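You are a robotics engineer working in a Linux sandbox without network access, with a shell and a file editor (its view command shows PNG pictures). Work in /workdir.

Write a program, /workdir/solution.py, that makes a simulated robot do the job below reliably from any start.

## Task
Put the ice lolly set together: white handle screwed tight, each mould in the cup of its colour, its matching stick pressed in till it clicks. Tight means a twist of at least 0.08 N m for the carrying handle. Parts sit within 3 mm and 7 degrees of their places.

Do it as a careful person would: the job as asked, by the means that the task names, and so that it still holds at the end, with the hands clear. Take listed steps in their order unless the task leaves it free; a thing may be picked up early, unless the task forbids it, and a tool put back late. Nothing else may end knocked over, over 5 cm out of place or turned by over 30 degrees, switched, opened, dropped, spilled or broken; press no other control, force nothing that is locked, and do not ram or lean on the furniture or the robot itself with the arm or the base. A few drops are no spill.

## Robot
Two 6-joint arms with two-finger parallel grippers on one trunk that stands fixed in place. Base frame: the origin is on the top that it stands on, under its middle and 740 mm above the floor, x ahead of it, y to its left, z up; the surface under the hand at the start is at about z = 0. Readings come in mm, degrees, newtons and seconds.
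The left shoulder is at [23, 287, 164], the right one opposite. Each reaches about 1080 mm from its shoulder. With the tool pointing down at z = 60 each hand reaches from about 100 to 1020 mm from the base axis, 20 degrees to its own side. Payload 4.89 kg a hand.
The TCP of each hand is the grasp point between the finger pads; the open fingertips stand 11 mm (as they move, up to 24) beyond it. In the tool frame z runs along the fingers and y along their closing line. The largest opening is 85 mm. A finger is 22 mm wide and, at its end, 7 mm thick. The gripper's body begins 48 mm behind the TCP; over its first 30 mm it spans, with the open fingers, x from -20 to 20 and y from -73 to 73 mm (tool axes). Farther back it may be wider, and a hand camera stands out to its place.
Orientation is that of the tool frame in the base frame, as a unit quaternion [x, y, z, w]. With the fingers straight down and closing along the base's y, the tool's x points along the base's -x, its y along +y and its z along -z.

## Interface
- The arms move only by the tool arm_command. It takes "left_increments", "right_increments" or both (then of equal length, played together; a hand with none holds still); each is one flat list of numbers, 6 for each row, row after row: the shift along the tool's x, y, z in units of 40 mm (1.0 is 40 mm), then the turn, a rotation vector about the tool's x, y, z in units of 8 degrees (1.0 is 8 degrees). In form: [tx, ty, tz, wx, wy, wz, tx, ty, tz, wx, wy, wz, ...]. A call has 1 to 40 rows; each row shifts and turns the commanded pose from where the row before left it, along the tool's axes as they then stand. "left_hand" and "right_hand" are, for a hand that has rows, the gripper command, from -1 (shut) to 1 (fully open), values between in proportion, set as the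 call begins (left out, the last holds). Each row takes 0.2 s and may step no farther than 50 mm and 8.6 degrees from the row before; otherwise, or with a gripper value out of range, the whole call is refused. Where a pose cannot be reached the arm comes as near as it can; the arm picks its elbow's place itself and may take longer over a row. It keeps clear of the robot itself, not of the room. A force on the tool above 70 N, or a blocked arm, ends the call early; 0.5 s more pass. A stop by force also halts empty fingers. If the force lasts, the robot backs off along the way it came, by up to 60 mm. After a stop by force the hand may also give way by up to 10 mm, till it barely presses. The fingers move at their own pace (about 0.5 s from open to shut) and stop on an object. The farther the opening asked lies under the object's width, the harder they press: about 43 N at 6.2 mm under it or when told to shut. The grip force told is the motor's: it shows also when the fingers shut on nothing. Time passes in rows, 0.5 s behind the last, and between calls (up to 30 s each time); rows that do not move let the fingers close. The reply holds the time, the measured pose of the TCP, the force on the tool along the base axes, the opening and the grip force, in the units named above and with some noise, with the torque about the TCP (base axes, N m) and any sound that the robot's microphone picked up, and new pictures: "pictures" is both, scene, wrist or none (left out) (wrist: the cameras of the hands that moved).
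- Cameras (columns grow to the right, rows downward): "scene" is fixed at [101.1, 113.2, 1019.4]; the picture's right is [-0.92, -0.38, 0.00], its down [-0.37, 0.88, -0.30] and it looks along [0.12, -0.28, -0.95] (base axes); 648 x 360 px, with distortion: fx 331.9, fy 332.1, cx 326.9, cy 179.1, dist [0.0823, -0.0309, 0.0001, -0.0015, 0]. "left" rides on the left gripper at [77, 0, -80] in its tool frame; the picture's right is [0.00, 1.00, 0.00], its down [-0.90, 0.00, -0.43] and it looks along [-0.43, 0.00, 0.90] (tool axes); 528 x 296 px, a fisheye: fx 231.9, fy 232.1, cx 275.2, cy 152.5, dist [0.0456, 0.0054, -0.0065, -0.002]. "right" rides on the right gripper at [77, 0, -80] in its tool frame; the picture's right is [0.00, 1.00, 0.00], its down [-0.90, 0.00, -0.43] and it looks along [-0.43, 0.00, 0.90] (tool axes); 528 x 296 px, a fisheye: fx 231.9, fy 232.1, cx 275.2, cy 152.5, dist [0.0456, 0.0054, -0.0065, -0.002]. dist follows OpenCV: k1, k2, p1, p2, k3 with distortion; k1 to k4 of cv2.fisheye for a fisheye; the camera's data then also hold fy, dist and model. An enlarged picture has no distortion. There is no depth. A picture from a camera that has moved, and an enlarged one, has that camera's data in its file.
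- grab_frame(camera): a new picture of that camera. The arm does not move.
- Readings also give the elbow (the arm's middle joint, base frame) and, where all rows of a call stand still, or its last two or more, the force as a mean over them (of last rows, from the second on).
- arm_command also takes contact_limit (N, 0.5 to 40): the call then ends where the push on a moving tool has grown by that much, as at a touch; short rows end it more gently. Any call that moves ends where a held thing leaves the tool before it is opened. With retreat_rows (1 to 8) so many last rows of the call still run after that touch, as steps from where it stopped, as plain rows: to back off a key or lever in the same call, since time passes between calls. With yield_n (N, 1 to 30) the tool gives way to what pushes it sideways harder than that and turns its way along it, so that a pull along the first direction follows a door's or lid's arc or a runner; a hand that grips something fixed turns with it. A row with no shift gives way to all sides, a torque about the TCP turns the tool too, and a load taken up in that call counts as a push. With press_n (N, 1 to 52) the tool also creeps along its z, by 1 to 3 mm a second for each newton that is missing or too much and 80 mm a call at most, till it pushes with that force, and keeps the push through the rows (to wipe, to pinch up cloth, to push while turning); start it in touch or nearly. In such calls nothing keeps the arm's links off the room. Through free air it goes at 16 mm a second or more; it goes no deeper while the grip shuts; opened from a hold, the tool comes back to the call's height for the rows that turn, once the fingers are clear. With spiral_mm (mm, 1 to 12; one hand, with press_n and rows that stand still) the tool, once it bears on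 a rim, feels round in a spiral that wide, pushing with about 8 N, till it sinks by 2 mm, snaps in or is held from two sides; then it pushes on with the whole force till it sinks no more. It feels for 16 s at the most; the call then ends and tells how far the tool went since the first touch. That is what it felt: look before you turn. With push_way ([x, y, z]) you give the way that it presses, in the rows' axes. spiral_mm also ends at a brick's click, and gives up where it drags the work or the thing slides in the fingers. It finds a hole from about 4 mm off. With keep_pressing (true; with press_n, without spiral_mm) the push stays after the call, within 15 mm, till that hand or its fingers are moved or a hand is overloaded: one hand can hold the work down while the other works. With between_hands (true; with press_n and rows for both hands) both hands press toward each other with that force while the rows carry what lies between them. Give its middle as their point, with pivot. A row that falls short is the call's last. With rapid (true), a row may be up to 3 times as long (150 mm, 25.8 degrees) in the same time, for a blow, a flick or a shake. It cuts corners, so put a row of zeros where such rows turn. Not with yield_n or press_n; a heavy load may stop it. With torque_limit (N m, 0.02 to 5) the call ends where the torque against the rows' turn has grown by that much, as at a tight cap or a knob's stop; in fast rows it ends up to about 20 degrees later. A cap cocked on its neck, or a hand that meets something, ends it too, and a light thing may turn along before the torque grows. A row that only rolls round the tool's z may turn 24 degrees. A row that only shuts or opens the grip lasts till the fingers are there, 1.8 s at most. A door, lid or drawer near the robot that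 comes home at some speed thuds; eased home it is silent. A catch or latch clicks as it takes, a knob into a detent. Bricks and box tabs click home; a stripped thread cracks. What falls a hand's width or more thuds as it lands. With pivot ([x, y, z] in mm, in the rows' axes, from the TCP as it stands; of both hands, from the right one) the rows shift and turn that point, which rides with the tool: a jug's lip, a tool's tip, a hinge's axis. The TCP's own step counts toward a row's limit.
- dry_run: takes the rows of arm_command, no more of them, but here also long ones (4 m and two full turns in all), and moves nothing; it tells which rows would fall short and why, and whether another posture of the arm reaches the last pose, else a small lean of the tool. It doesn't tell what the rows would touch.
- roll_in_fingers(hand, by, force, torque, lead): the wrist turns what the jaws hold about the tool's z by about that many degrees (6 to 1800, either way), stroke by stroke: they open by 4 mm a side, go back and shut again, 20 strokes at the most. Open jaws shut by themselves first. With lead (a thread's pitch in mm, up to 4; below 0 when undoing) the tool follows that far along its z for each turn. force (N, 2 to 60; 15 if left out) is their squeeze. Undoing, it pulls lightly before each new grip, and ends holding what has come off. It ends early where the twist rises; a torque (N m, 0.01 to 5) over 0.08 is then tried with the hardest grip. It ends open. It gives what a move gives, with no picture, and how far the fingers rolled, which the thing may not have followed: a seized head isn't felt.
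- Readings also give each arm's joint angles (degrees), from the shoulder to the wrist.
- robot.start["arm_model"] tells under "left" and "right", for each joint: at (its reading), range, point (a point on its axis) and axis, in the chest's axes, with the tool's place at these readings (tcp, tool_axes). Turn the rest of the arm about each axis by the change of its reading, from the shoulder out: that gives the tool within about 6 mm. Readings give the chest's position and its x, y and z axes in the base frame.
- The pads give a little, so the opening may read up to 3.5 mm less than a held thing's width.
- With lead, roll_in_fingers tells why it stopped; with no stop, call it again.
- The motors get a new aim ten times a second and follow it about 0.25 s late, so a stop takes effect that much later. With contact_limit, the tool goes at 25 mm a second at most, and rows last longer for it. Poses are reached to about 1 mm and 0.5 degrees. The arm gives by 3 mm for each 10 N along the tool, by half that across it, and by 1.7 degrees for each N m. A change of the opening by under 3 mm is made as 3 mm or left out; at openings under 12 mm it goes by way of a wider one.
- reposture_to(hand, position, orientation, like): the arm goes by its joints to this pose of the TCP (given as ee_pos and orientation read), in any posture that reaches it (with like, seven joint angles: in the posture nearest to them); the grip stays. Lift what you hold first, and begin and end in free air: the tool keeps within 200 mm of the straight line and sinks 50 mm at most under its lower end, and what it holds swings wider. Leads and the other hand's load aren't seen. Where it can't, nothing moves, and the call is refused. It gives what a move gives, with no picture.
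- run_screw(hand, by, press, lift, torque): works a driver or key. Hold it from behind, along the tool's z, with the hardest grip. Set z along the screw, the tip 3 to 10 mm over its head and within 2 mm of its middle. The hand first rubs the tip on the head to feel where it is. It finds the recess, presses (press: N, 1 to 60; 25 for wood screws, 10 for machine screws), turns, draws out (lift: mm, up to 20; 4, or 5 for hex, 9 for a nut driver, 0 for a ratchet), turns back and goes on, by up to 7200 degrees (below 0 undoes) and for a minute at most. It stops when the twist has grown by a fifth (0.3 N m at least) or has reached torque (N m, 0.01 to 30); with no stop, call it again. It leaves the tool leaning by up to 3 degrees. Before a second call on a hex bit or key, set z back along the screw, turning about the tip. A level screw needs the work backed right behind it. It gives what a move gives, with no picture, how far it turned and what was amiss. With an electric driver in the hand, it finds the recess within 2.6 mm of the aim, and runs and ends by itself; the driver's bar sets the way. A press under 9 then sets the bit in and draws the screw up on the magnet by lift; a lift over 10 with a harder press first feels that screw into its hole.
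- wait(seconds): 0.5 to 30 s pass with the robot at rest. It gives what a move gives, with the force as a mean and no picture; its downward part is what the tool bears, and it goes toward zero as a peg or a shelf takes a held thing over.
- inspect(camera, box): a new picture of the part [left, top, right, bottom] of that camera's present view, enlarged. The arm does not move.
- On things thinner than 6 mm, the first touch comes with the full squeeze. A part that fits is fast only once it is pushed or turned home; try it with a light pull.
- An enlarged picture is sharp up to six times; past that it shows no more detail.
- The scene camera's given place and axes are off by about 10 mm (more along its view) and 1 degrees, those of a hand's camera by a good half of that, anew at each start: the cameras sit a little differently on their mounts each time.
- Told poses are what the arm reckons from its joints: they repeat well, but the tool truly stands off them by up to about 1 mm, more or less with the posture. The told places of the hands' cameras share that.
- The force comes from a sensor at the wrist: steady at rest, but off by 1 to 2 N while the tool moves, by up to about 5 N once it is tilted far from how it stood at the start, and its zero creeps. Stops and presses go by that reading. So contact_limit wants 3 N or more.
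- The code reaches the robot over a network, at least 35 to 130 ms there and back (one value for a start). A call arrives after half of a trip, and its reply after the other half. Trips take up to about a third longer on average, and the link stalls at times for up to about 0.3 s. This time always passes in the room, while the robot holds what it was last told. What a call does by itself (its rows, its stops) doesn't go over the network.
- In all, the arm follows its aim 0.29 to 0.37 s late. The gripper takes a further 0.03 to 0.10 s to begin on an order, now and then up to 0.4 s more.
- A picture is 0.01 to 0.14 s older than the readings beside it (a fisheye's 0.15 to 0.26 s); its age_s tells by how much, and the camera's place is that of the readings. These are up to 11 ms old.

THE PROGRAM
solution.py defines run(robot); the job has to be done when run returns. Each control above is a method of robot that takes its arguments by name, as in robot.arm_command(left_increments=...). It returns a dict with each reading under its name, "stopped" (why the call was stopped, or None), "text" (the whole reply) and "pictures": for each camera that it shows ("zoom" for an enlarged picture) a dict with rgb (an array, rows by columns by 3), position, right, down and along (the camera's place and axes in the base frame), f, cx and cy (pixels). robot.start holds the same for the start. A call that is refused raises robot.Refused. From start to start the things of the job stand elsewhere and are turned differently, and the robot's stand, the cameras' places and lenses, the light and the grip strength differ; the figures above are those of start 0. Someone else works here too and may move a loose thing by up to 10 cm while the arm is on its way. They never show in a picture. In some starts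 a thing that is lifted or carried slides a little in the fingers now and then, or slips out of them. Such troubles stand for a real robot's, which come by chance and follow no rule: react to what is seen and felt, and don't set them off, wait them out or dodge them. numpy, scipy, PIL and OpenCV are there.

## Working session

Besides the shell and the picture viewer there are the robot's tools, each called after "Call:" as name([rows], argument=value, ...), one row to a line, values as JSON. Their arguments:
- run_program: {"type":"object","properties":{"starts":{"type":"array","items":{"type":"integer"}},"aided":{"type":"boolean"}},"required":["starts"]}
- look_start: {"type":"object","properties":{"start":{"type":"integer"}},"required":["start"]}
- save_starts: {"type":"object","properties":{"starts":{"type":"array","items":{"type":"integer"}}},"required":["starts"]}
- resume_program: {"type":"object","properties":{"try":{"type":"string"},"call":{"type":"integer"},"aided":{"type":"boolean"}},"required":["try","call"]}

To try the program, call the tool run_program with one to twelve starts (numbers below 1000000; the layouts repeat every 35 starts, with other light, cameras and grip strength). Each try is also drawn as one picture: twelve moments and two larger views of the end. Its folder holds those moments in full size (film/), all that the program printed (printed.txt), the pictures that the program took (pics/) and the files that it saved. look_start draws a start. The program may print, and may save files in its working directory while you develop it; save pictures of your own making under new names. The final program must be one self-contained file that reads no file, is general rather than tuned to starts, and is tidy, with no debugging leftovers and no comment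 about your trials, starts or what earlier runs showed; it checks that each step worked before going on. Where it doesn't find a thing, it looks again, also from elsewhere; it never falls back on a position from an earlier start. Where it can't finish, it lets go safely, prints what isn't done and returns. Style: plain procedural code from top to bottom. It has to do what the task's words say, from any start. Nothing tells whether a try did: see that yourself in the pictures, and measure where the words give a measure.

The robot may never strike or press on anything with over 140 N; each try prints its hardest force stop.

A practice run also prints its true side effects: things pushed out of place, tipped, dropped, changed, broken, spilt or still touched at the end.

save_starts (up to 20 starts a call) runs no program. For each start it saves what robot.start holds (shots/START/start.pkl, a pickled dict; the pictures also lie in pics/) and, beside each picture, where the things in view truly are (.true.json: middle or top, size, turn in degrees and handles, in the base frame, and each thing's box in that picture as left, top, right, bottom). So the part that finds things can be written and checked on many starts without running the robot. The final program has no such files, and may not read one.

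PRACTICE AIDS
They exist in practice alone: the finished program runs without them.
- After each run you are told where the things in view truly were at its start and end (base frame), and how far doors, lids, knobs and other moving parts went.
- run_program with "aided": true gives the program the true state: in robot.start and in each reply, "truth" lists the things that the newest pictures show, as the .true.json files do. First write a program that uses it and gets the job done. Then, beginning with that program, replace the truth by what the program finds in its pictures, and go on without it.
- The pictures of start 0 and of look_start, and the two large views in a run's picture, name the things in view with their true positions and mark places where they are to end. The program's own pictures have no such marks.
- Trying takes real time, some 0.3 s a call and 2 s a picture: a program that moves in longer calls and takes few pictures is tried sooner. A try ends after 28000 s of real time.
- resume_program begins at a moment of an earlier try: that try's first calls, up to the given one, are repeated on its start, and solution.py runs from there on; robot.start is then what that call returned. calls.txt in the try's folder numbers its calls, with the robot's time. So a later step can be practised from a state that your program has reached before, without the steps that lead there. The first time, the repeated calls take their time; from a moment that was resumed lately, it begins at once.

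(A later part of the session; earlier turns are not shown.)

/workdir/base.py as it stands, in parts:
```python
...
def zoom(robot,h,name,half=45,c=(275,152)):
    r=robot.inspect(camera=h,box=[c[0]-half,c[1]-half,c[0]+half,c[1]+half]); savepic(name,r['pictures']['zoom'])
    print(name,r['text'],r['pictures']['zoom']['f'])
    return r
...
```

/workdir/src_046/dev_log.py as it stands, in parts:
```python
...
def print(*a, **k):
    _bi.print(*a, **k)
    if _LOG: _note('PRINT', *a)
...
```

```bash
cd /workdir && sed -n 1290,1634p solution.py
```

```text
    set_opening(robot, hand, HOLDER_OPENING)
    back_off(robot, hand, 80)
    if not arrived:
        raise Failed("the stick holder did not slide all the way")


def uncover(robot, points):
    """Slides the stick holder away from the points, if they lie under or beside it."""
    level_with_top = points * [1, 1, 0] + 59 * UP
    offsets = np.array([(*length * way, 0) for length in range(0, 161, 20) for way in RING])
    room = np.minimum(distance_to("holder", things["holder"], level_with_top - offsets[:, None]).min(axis=1), 50)
    order = np.argsort(np.linalg.norm(offsets, axis=1) / 5 - room)
    if room[0] < 35:
        drag_holder(robot, offsets[order[room[order] > room[0] + 10]])


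def pick_up(robot, name):
    """Takes hold of a loose part, after a close look at it.  Gives the hand."""
    for _ in range(3):
        choice = choose_grasp(robot, name)
        if choice is None:
            if setbacks[name] and "holder" in things:
                uncover(robot, extent(name, things[name]))
            raise Failed(f"there was no room to take hold of the {name}")
        hand, grasp, opening = choice
        set_opening(robot, hand, opening)
        planned = things[name]
        travel(robot, hand, planned @ grasp @ shift(z=-100), rest=0)
        slide(robot, hand, planned @ grasp @ shift(z=-LOOK_GAP), rest=2)
        look_closely(robot, hand, name)
        if alike(planned, things[name], 5, 8):
            break
        back_off(robot, hand, 60)
    else:
        raise Failed(f"it is not clear how the {name} lies")
    goal = things[name] @ grasp
    slide(robot, hand, goal @ shift(z=-LOOK_GAP), rest=0)
    slide(robot, hand, goal, step=5, contact_limit=4)
    if not alike(tool_pose(hand), goal, 4, 3):
        back_off(robot, hand, LOOK_GAP)
        raise Failed(f"something is in the way of the {name}")
    if not grip(robot, hand, name, things[name]):
        if kind(name) == "stick" and abs(things[name][2, 2]) > 0.9 and 2.5 < now[hand + "_width"] < 22:
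            things[name] = things[name] @ shift(z=14) @ turn(x=180)   # by its width, it stands the other way up
        set_opening(robot, hand, max(opening, now[hand + "_width"] + 10))
        back_off(robot, hand, LOOK_GAP)
        raise Failed(f"the {hand} hand missed the {name}")
    del things[name]
    return hand


def lift(robot, hand):
    """Lifts a part that has just been gripped till it hangs clear of the others."""
    follow(robot, hand, way_out(hand, tool_pose(hand), *held[hand]), rest=0)
    check_hold(robot, hand)
    raise_hand(robot, hand, tool_pose(hand)[2, 3] + 95 - lowest(held[hand][0], held_pose(hand)))
    check_hold(robot, hand)


def put_down(robot, hand):
    """Sets a held part down on a free spot of the table."""
    name, in_hand = held[hand]
    park(robot, OTHER[hand])
    attitude = turn(y=180)
    if held_by_top(in_hand):
        attitude = turn(y=120) if kind(name) == "stick" else inv(in_hand @ shift(*inv(in_hand)[:3, 3]))
    height = 25 - lowest(name, attitude @ in_hand)
    goals = np.array([shift(x, y, height) @ turn(z=heading) @ attitude for heading in range(0, 360, 60)
                      for x in range(160, 441, 40) for y in range(-400, 201, 40)])
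    middles = (goals @ in_hand)[:, :3, 3] * [1, 1, 0] + 20 * UP
    room = np.min([distance_to(other, pose, middles) - 50 for other, pose in things.items()], axis=0)
    room = np.minimum(room, rate(hand, [shift(z=rise) @ goals for rise in (80, 0, -25)], 85) + 15)
    goal = goals[np.argmax(np.minimum(room, 50) - np.linalg.norm(middles - tool_pose(hand)[:3, 3], axis=1) / 30)]
    travel(robot, hand, shift(z=80) @ goal)
    slide(robot, hand, shift(z=15) @ goal, rest=0)
    slide(robot, hand, shift(z=-35) @ goal, step=4, contact_limit=3)
    let_go(robot, hand, now[hand + "_width"] + 25)
    back_off(robot, hand, LOOK_GAP)
    raise_hand(robot, hand, 200)


def give_up_grip(robot, hand):
    """Sets down a part that is held to no avail, so that it is looked for and picked up again."""
    name = held[hand][0]
    put_down(robot, hand)
    raise Failed(f"the {name} has to be taken anew")


def meet(robot, giver):
    """Holds a part out to the other hand, which comes up and looks.  Gives that hand's grasp, in the part's frame."""
    name, taker = held[giver][0], OTHER[giver]
    for _ in range(3):
        park(robot, taker)
        meeting = choose_meeting(giver)
        if meeting is None:
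            break
        pose, grasp = meeting
        set_opening(robot, taker, TOP_GRASP[kind(name)][1] + 8)
        travel(robot, giver, pose @ inv(held[giver][1]))
        travel(robot, taker, pose @ grasp @ shift(z=-100), rest=0)
        slide(robot, taker, pose @ grasp @ shift(z=-LOOK_GAP), rest=2)
        seen = has_hold(robot, giver) and find_in_hand([close_view(robot, taker, extent(name, pose), 12)], giver)
        if seen and alike(pose, held_pose(giver), 8, 8):
            return grasp
        back_off(robot, taker, 60)
        check_hold(robot, giver)
    give_up_grip(robot, giver)


def hand_over(robot, giver):
    """Passes a part to the other hand, which takes it by its top end.  Gives that hand."""
    name, taker = held[giver][0], OTHER[giver]
    grasp = meet(robot, giver)
    goal, opening = held_pose(giver) @ grasp, now[taker + "_width"]
    slide(robot, taker, goal @ shift(z=-LOOK_GAP), rest=0)
    slide(robot, taker, goal, step=5, contact_limit=4)
    if not (alike(tool_pose(taker), goal, 5, 3) and grip(robot, taker, name, held_pose(giver))):
        set_opening(robot, taker, opening)
        back_off(robot, taker, 80)
        raise Failed(f"the {taker} hand did not get the {name}")
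    set_opening(robot, giver, now[giver + "_width"] + 20)
    del held[giver]
    back_off(robot, giver, 70)
    check_hold(robot, taker)
    return taker


# ---------------------------------------------------------------- setting parts in

def find_stand_again(views):
    """Fits the stand's place anew: much as before, unless it has plainly moved or turned."""
    moved = fit(views, "stand", things["stand"], ON_TABLE)
    span = 12 if support(views, "cups", moved) > 0.45 else 180
    turned = max((moved @ turn(z=yaw) for yaw in range(-span, span, 2)), key=lambda pose: support(views, "cups", pose))
    poses = [fit(views, "stand", pose, ON_TABLE, reaches=(2, 1.5, 1, 1)) for pose in (things["stand"], turned)]
    shares = np.array([support(views, "stand", pose) + support(views, "cups", pose) for pose in poses]) + [0.1, 0]
    if shares.max() < 0.6:
        raise Failed("the stand is not where it was")
    move_stand(poses[shares.argmax()])


def look_at_stand(robot, hand, points):
    """Takes a close view of the stand and of the points, and fits the stand's place anew."""
    views = [close_view(robot, hand, np.vstack([extent("stand", things["stand"]), points]))]
    find_stand_again(views)
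    return views


def aim(robot, hand):
    """Brings a held part over its place, by what the camera sees of both.  Gives the tool's pose at the seat."""
    name = held[hand][0]
    park(robot, OTHER[hand])
    check_hold(robot, hand)
    seen = find_in_hand([close_view(robot, hand, extent(name, held_pose(hand)), 12)], hand)
    roll = choose_roll(hand) if seen else None
    if roll is None:
        give_up_grip(robot, hand)
    seat, hover = place(name) @ turn(z=roll), shift(z=ENTRY[kind(name)] + HOVER)
    travel(robot, hand, shift(z=max(73, 150 - seat[2, 3])) @ seat @ inv(held[hand][1]), rest=2)
    for _ in range(5):
        check_hold(robot, hand)
        stand = things["stand"]
        views = look_at_stand(robot, hand, extent(name, held_pose(hand)))
        if not alike(stand, things["stand"], 20, 20):
            raise Failed("the stand has moved")
        find_in_hand(views, hand)
        seat = place(name) @ turn(z=roll)
        if kind(name) == "stick":
            mould = name.replace("stick", "mould")
            found = fit(views, mould, place(mould), (1, 1, 0.1, 1, 1, 0.1), reaches=(3, 2, 1.5, 1, 1))
            seat[:2, 3] = (found @ shift(z=41))[:2, 3]
        if alike(hover @ seat, held_pose(hand), 4, 4):
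            break
        slide(robot, hand, hover @ seat @ inv(held[hand][1]), rest=2)
    return seat @ inv(held[hand][1])


def height_over_seat(hand):
    return held_pose(hand)[2, 3] - SEAT_HEIGHT[kind(held[hand][0])]


def press(robot, hand, force, **options):
    """Pushes straight down."""
    follow(robot, hand, [], press_n=force, push_way=list(-tool_pose(hand)[2, :3]), **options)


def set_in(robot, hand):
    """Lowers a held part into its place, till it bears there."""
    name = held[hand][0]
    clicked.discard(name)
    for _ in range(3):
        goal = aim(robot, hand)
        slide(robot, hand, shift(z=tool_pose(hand)[2, 3] - goal[2, 3]) @ goal, rest=0)
        slide(robot, hand, shift(z=ENTRY[kind(name)] + 6) @ goal)
        touched = slide(robot, hand, shift(z=-8) @ goal, step=3, contact_limit=5)
        check_hold(robot, hand)
        if touched and name not in clicked and height_over_seat(hand) > (9 if kind(name) == "handle" else 4):
            press(robot, hand, 10, rest=3, spiral_mm=4)
            check_hold(robot, hand)
        if name in clicked or (touched and height_over_seat(hand) < 9):
            return
        slide(robot, hand, shift(z=ENTRY[kind(name)] + HOVER - height_over_seat(hand)) @ tool_pose(hand))
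    raise Failed(f"the {name} does not go in")


def press_home(robot, hand):
    """Presses a stick in till it clicks: straight down, then feeling round in case it bears on the rim, then harder."""
    name = held[hand][0]
    for force, options in ((12, {}), (20, {"spiral_mm": 5}), (35, {})):
        if name not in clicked:
            press(robot, hand, force, rest=8, **options)
    return name in clicked


def twist(robot, hand, degrees, step, **options):
    """Rolls the tool about its own z.  Gives why it stopped, or None."""
    count = max(1, int(np.ceil(abs(degrees) / step)))
    rows = [0, 0, 0, 0, 0, float(degrees) / count / 8] * count + [0] * 12
    now.update(robot.arm_command(**{hand + "_increments": rows}, **options))
    return now["stopped"]


def grip_knob(robot, hand, over_knob):
    """Turns the open hand back and grips the handle's knob anew.  A grip on the way, at a right angle to the last one,
    centres the stand under the hand.  Gives the twist that the hand read while it was open."""
    for roll in (-80, -170):
        set_opening(robot, hand, TOP_GRASP["handle"][1])
        slide(robot, hand, frame(over_knob, -UP, tool_pose(hand)[:3, 0]), rest=0)
        twist(robot, hand, roll - wrist_roll(hand), 24)
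        resting = now[hand + "_ft_torque"][2]
        if not 26 < set_opening(robot, hand, 0) < 32:
            return None
    return resting


def screw_tight(robot, hand):
    """Screws the handle onto the stud, stroke by stroke.  The push keeps the stand from turning along."""
    start = tool_pose(hand)
    axis = frame((held_pose(hand) @ shift(z=-60))[:3, 3], -UP, start[:3, 0])
    first_turn = [axis @ turn(z=degrees) @ inv(axis) @ start
                  for degrees in np.arange(6, min(120, 170 - wrist_roll(hand)), 6)]
    at_end = follow(robot, hand, first_turn, press_n=8, torque_limit=0.15)
    over_knob = np.array([*axis[:2, 3], SEAT_HEIGHT["handle"] + top_grasp("handle", 0)[2, 3] + 3])
    for _ in range(9):
        resting = grip_knob(robot, hand, over_knob)
        if resting is None:
            break
        for _ in range(6 if at_end else 0):
            twist(robot, hand, 7, 2, press_n=12)
            if now[hand + "_ft_torque"][2] - resting > 0.2:
                return True
        at_end = twist(robot, hand, 165 - wrist_roll(hand), 9, press_n=10, torque_limit=0.15)
    return False


def assemble(robot, name):
    """Takes a part from where it is to its place, makes it fast, and looks whether it sits there."""
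    for hand in list(held):
        if held[hand][0] != name:
            put_down(robot, hand)
        elif setbacks[name] > 1:
            give_up_grip(robot, hand)
    if not held and name not in things:
        if setbacks[name] and "holder" in things and np.linalg.norm(dragged) < 60:
            uncover(robot, things["holder"][None, :3, 3])
        raise Failed(f"the {name} was not to be seen")
    seated = not held and near_place(name)
    hand = next(iter(held)) if held else pick_up(robot, name)
    if not seated:
        lift(robot, hand)
        if not held_by_top(held[hand][1]):
            hand = hand_over(robot, hand)
        set_in(robot, hand)
    fast = True
    if kind(name) == "handle":
        fast = screw_tight(robot, hand)
    elif kind(name) == "stick":
        fast = press_home(robot, hand) or (seated and height_over_seat(hand) < 3.5)   # it may have clicked before
    let_go(robot, hand, TOP_GRASP[kind(name)][1])
    back_off(robot, hand, 45)
    if not fast:
        raise Failed(f"the {name} is not fast yet")
    done.add(name)
    things[name] = place(name)
    raise_hand(robot, hand, 190)
    if not in_place(look_at_stand(robot, hand, extent(name, place(name))), name):
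        raise Failed(f"the {name} does not seem to sit in its place")


# ---------------------------------------------------------------- the job

def next_part():
    """The part to go on with.  Of the first kind that is not finished: the one in a hand, else one that has fallen onto
    the stand, else the least troublesome.  A mould that keeps failing waits till the sticks are out of its way."""
    todo = [name for name in PARTS if name not in done and setbacks[name] < PATIENCE
            and (kind(name) != "stick" or name.replace("stick", "mould") in done)]
    todo = [name for name in todo if kind(name) != "mould" or setbacks[name] < PATIENCE - 3] or todo
    todo = [name for name in todo if kind(name) == kind(todo[0])]
    on_stand = [name for name in todo if name in things and np.hypot(*(things[name] - things["stand"])[:2, 3]) < 100]
    return min(todo, key=lambda name: (name not in in_hands(), setbacks[name] - 3 * (name in on_stand)), default=None)


def recover(robot):
    """After a step that failed: takes note of what the hands still hold, and raises them."""
    now.update(robot.wait(seconds=1))
    for hand in sorted(HANDS, key=lambda hand: hand in held):
        if hand in held and not has_hold(robot, hand):
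            del held[hand]
        raise_hand(robot, hand, 200)


def run(robot):
    now.update(robot.start)
    load_arms(robot.start)
    load_cameras(robot.start)
    things.update(post=np.eye(4), neighbour=shift(455, 360), walls=shift(670, -535),
                  leaflet=shift(455) @ turn(y=LEAFLET_LEAN))
    for hand in HANDS:
        slide(robot, hand, shift(z=max(0, 350 - tool_pose(hand)[2, 3])) @ tool_pose(hand), step=45)
    while setbacks["survey"] < PATIENCE:
        name = "survey"
        try:
            survey(robot)
            if next_part():
                while name := next_part():
                    assemble(robot, name)
            elif np.linalg.norm(dragged) > 15:
                drag_holder(robot, np.linspace(-dragged, -dragged / 2, 8))
            else:
                break
        except (Failed, robot.Refused) as trouble:
            print(f"{name}: {trouble}")
            setbacks[name] += 1
            recover(robot)
    for hand in HANDS:
        try:
            if hand in held:
                put_down(robot, hand)
            park(robot, hand)
        except (Failed, robot.Refused) as trouble:
            print(trouble)
    missing = [name for name in PARTS if name not in done]
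    if np.linalg.norm(dragged) > 15:
        missing.append("putting the stick holder back")
    print("Not done: " + ", ".join(missing) if missing else "The set is put together.")
```

View /workdir/ends_049.png

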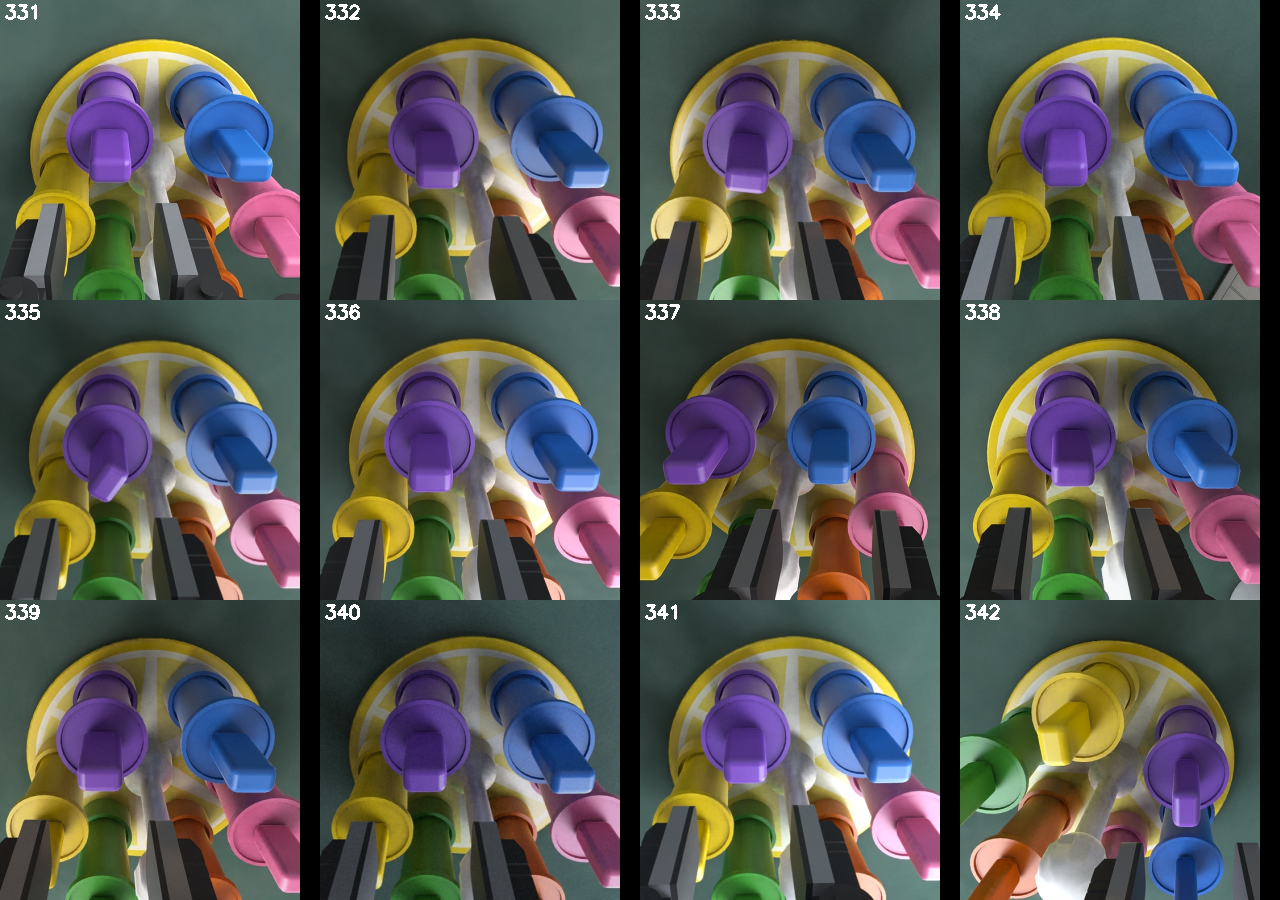

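```bash
cd /workdir && sed -n 1000,1030p solution.py; ls runs/049_start335/pics | tail -32; sed -n 395,426p runs/049_start335/calls.txt; grep -n "clicked" solution.py
```

```text
def rate_rolls(hand, name, in_hand):
    """For each turn of a held part about its axis: the tool's pose at the part's place, and the clearance there."""
    goals = np.array([place(name) @ turn(z=roll) @ inv(in_hand) for roll in ROLLS])
    ways = [shift(z=rise) @ goals for rise in (0, 25, 50, ENTRY[kind(name)] + HOVER)]
    return goals, rate(hand, ways, TOP_GRASP[kind(name)][1], ignore=[name])


def choose_roll(hand):
    """How to turn a held part about its axis to set it in.  Sticks go parallel, as in the leaflet, where they can."""
    name, in_hand = held[hand]
    goals, gap = rate_rolls(hand, name, in_hand)
    if gap.max() < 1.5:
        return None
    outward = goals[:, :2, 0] @ (place(name) - things["stand"])[:2, 3] / CUP_CIRCLE
    score = np.minimum(gap, 10) + 3 * outward + 12 * (ROLLS % 180 == 0) * (kind(name) == "stick")
    score += np.minimum(rate(hand, [shift(z=100) @ goals], 85), 60) / 20
    if kind(name) == "handle":
        score -= np.maximum(arms[hand]["roll sense"] * solve(hand, goals)[0][:, 5] - 40, 0) / 10
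    return ROLLS[np.where(gap < 1.5, -np.inf, score).argmax()]


def near_place(name):
    """Whether a loose part stands in its place already, though perhaps not pressed home."""
    off = things[name][:3, 3] - place(name)[:3, 3]
    return np.hypot(*off[:2]) < 5 and off[2] < 9 and things[name][2, 2] > 0.98


def list_grasps(name):
    """Ways to pick up a part: the tool's pose in the part's frame, the opening, and how awkward it is."""
463_left.json
463_left.png
465_left.json
465_left.png
467_left.json
467_left.png
472_zoom.json
472_zoom.png
483_zoom.json
483_zoom.png
490_zoom.json
490_zoom.png
492_zoom.json
492_zoom.png
500_zoom.json
500_zoom.png
502_right.json
502_right.png
504_right.json
504_right.png
506_right.json
506_right.png
508_right.json
508_right.png
511_left.json
511_left.png
513_left.json
513_left.png
515_left.json
515_left.png
518_left.json
518_left.png
395 755.3 s arm_command
396 757.0 s arm_command
397 757.0 s inspect
398 758.0 s arm_command
399 760.5 s arm_command
400 762.2 s arm_command
401 763.5 s arm_command
402 765.0 s wait
403 765.7 s arm_command
404 770.0 s arm_command
405 770.0 s grab_frame
406 773.9 s arm_command
407 774.0 s grab_frame
408 780.1 s arm_command
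409 780.1 s grab_frame
410 784.5 s arm_command
411 784.6 s grab_frame
412 787.4 s arm_command
413 789.7 s arm_command
414 789.7 s grab_frame
415 793.8 s arm_command
416 793.9 s grab_frame
417 800.2 s arm_command
418 800.2 s grab_frame
419 804.3 s arm_command
420 804.4 s grab_frame
421 813.0 s dry_run
422 814.5 s arm_command
423 820.9 s arm_command
424 822.7 s arm_command
425 822.7 s inspect
426 823.7 s arm_command
55:clicked = set()   # the parts that were heard to click
341:            clicked.add(held[hand][0])
1479:    clicked.discard(name)
1486:        if touched and name not in clicked and height_over_seat(hand) > (9 if kind(name) == "handle" else 4):
1489:        if name in clicked or (touched and height_over_seat(hand) < 9):
1499:        if name not in clicked:
1501:    return name in clicked
1567:        fast = press_home(robot, hand) or (seated and height_over_seat(hand) < 3.5)   # it may have clicked before
```

```bash
cd /workdir && ls runs/049_start335/pics/*zoom.png | tail -10; python3 - <<'E'
from PIL import Image, ImageDraw
import glob
def mont(run,n,out):
    fs=sorted(glob.glob(f'runs/{run}/pics/*zoom.png'))[-n:]
    W=320
    im=Image.new('RGB',(W*4,W*((n+3)//4)))
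    for i,f in enumerate(fs):
        a=Image.open(f).convert('RGB').resize((W,W)); ImageDraw.Draw(a).text((4,4),f.split('/')[-1],fill='red')
        im.paste(a,(W*(i%4),W*(i//4)))
    im.save(out)
mont('049_start335',12,'v/p335.png'); mont('049_start333',8,'v/p333.png')
E
```

```text
runs/049_start335/pics/420_zoom.png
runs/049_start335/pics/427_zoom.png
runs/049_start335/pics/429_zoom.png
runs/049_start335/pics/437_zoom.png
runs/049_start335/pics/443_zoom.png
runs/049_start335/pics/472_zoom.png
runs/049_start335/pics/483_zoom.png
runs/049_start335/pics/490_zoom.png
runs/049_start335/pics/492_zoom.png
runs/049_start335/pics/500_zoom.png
```

View /workdir/v/p335.png

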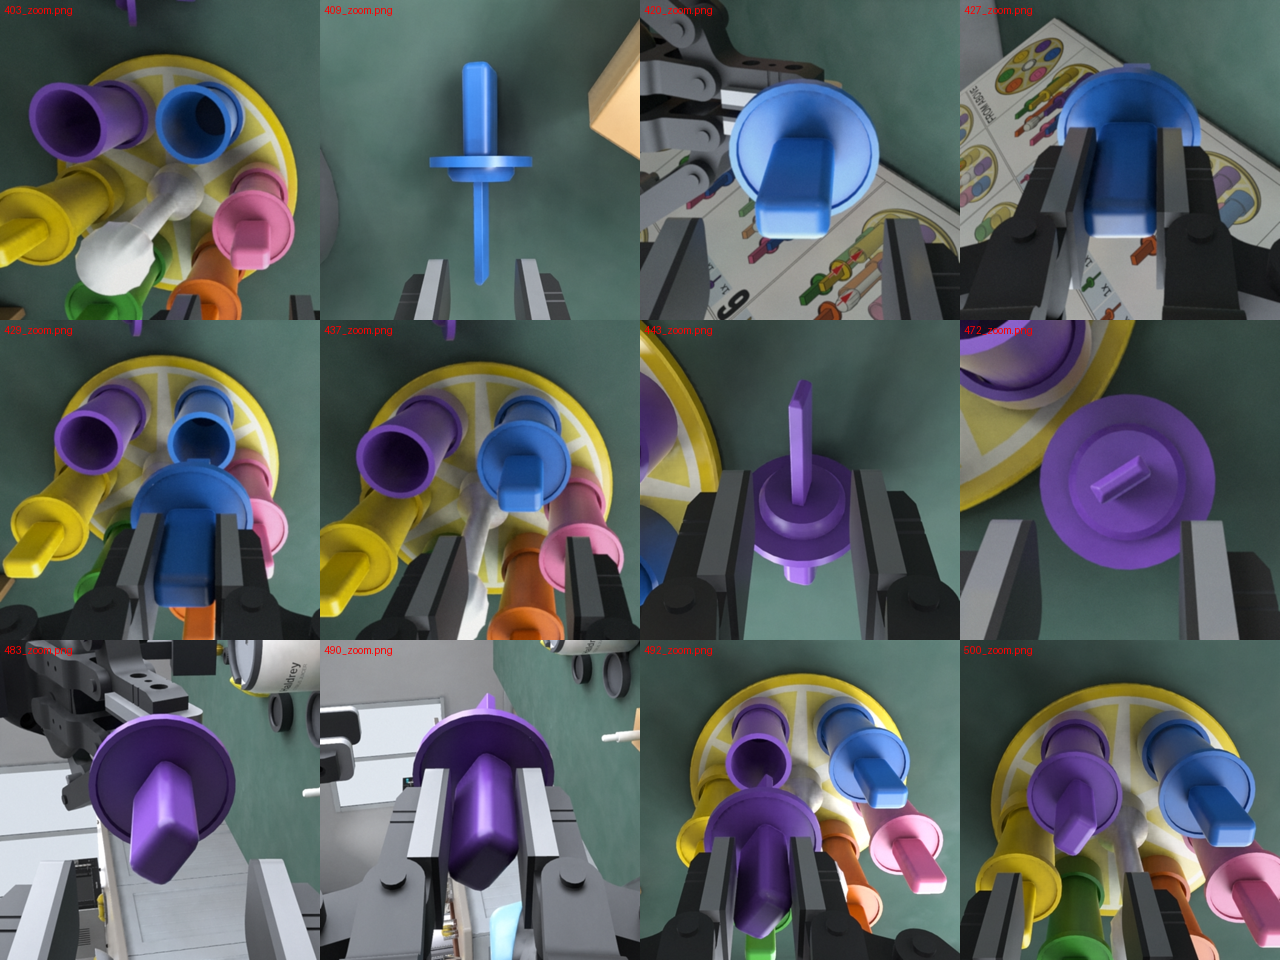

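View /workdir/v/p333.png

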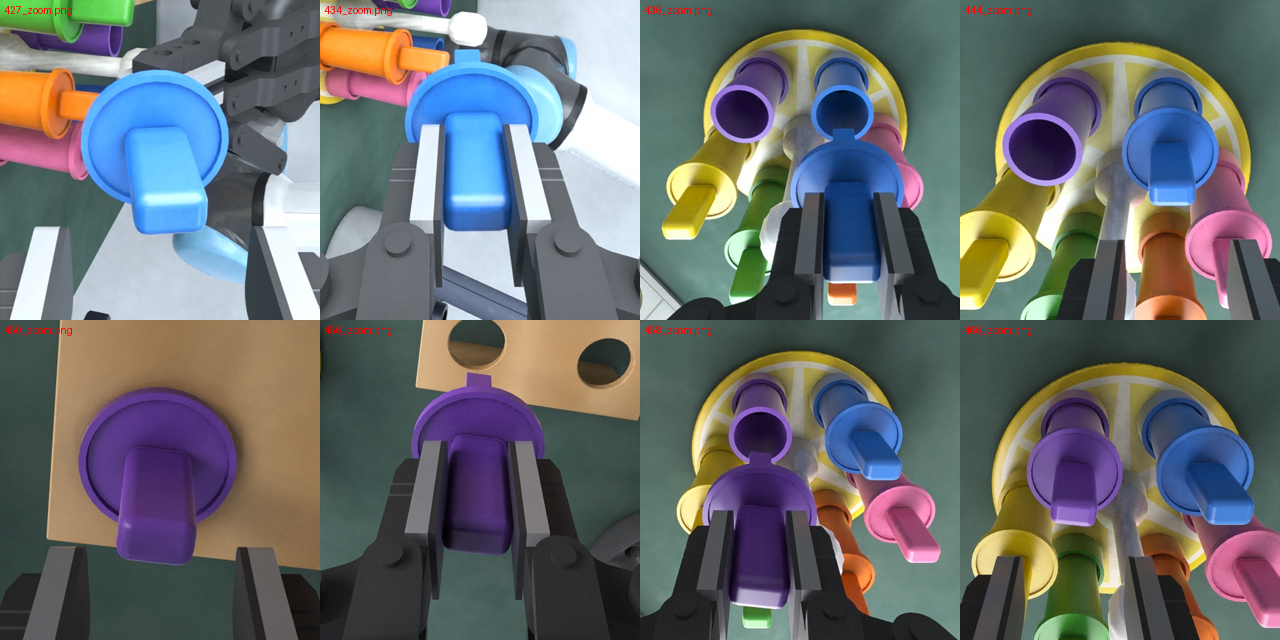

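```bash
cd /workdir && cmp solution.py runs/049_start342/solution.py && echo "solution.py is the tested file"; python3 - <<'E'
import numpy as np
D={331:((260,-39,-167),[(202,-52),(243,-95),(301,-83),(319,-24),(279,19),(220,6)]),
332:((307,6,-89),[(309,-53),(360,-23),(358,37),(306,66),(254,35),(256,-25)]),
333:((281,-45,-25),[(335,-72),(331,-11),(277,15),(227,-20),(232,-80),(286,-105)]),
334:((331,-5,-162),[(274,-24),(319,-65),(376,-46),(389,14),(343,54),(286,35)]),
335:((300,16,-90),[(301,-43),(353,-14),(352,46),(300,76),(248,47),(249,-14)]),
336:((284,15,-86),[(288,-45),(339,-11),(335,49),(280,75),(230,41),(235,-18)]),
337:((294,-39,-88),[(295,-99),(346,-68),(345,-8),(291,21),(240,-11),(243,-72)]),
338:((219,-43,29),[(272,-14),(219,17),(168,-12),(167,-72),(217,-103),(270,-74)]),
339:((268,-40,-4),[(328,-45),(302,9),(242,14),(209,-37),(236,-91),(295,-94)]),
340:((249,15,-90),[(250,-45),(302,-15),(302,45),(249,74),(198,45),(197,-16)]),
341:((311,-48,-87),[(315,-107),(366,-74),(362,-14),(307,12),(257,-21),(261,-81)]),
342:((301,15,-89),[(301,-45),(354,-14),(352,45),(300,75),(249,44),(249,-17)])}
for s,((x,y,a),ms) in D.items():
    e=[np.hypot(mx-x-60*np.cos(np.radians(a+60*i)),my-y-60*np.sin(np.radians(a+60*i))) for i,(mx,my) in enumerate(ms)]
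    print(s,'worst offset from its cup %.1f mm'%max(e))
E
cat runs/049_start3*/printed.txt | grep -c -E "left the tool|has left the"; grep -n "^import\|^from" solution.py
```

```text
solution.py is the tested file
331 worst offset from its cup 1.6 mm
332 worst offset from its cup 1.4 mm
333 worst offset from its cup 1.7 mm
334 worst offset from its cup 1.4 mm
335 worst offset from its cup 1.4 mm
336 worst offset from its cup 1.3 mm
337 worst offset from its cup 1.3 mm
338 worst offset from its cup 1.0 mm
339 worst offset from its cup 2.0 mm
340 worst offset from its cup 1.0 mm
341 worst offset from its cup 2.0 mm
342 worst offset from its cup 1.2 mm
11
10:from functools import lru_cache
12:import cv2
13:import numpy as np
14:from scipy import ndimage
15:from scipy.sparse.csgraph import dijkstra
16:from scipy.spatial.transform import Rotation
```

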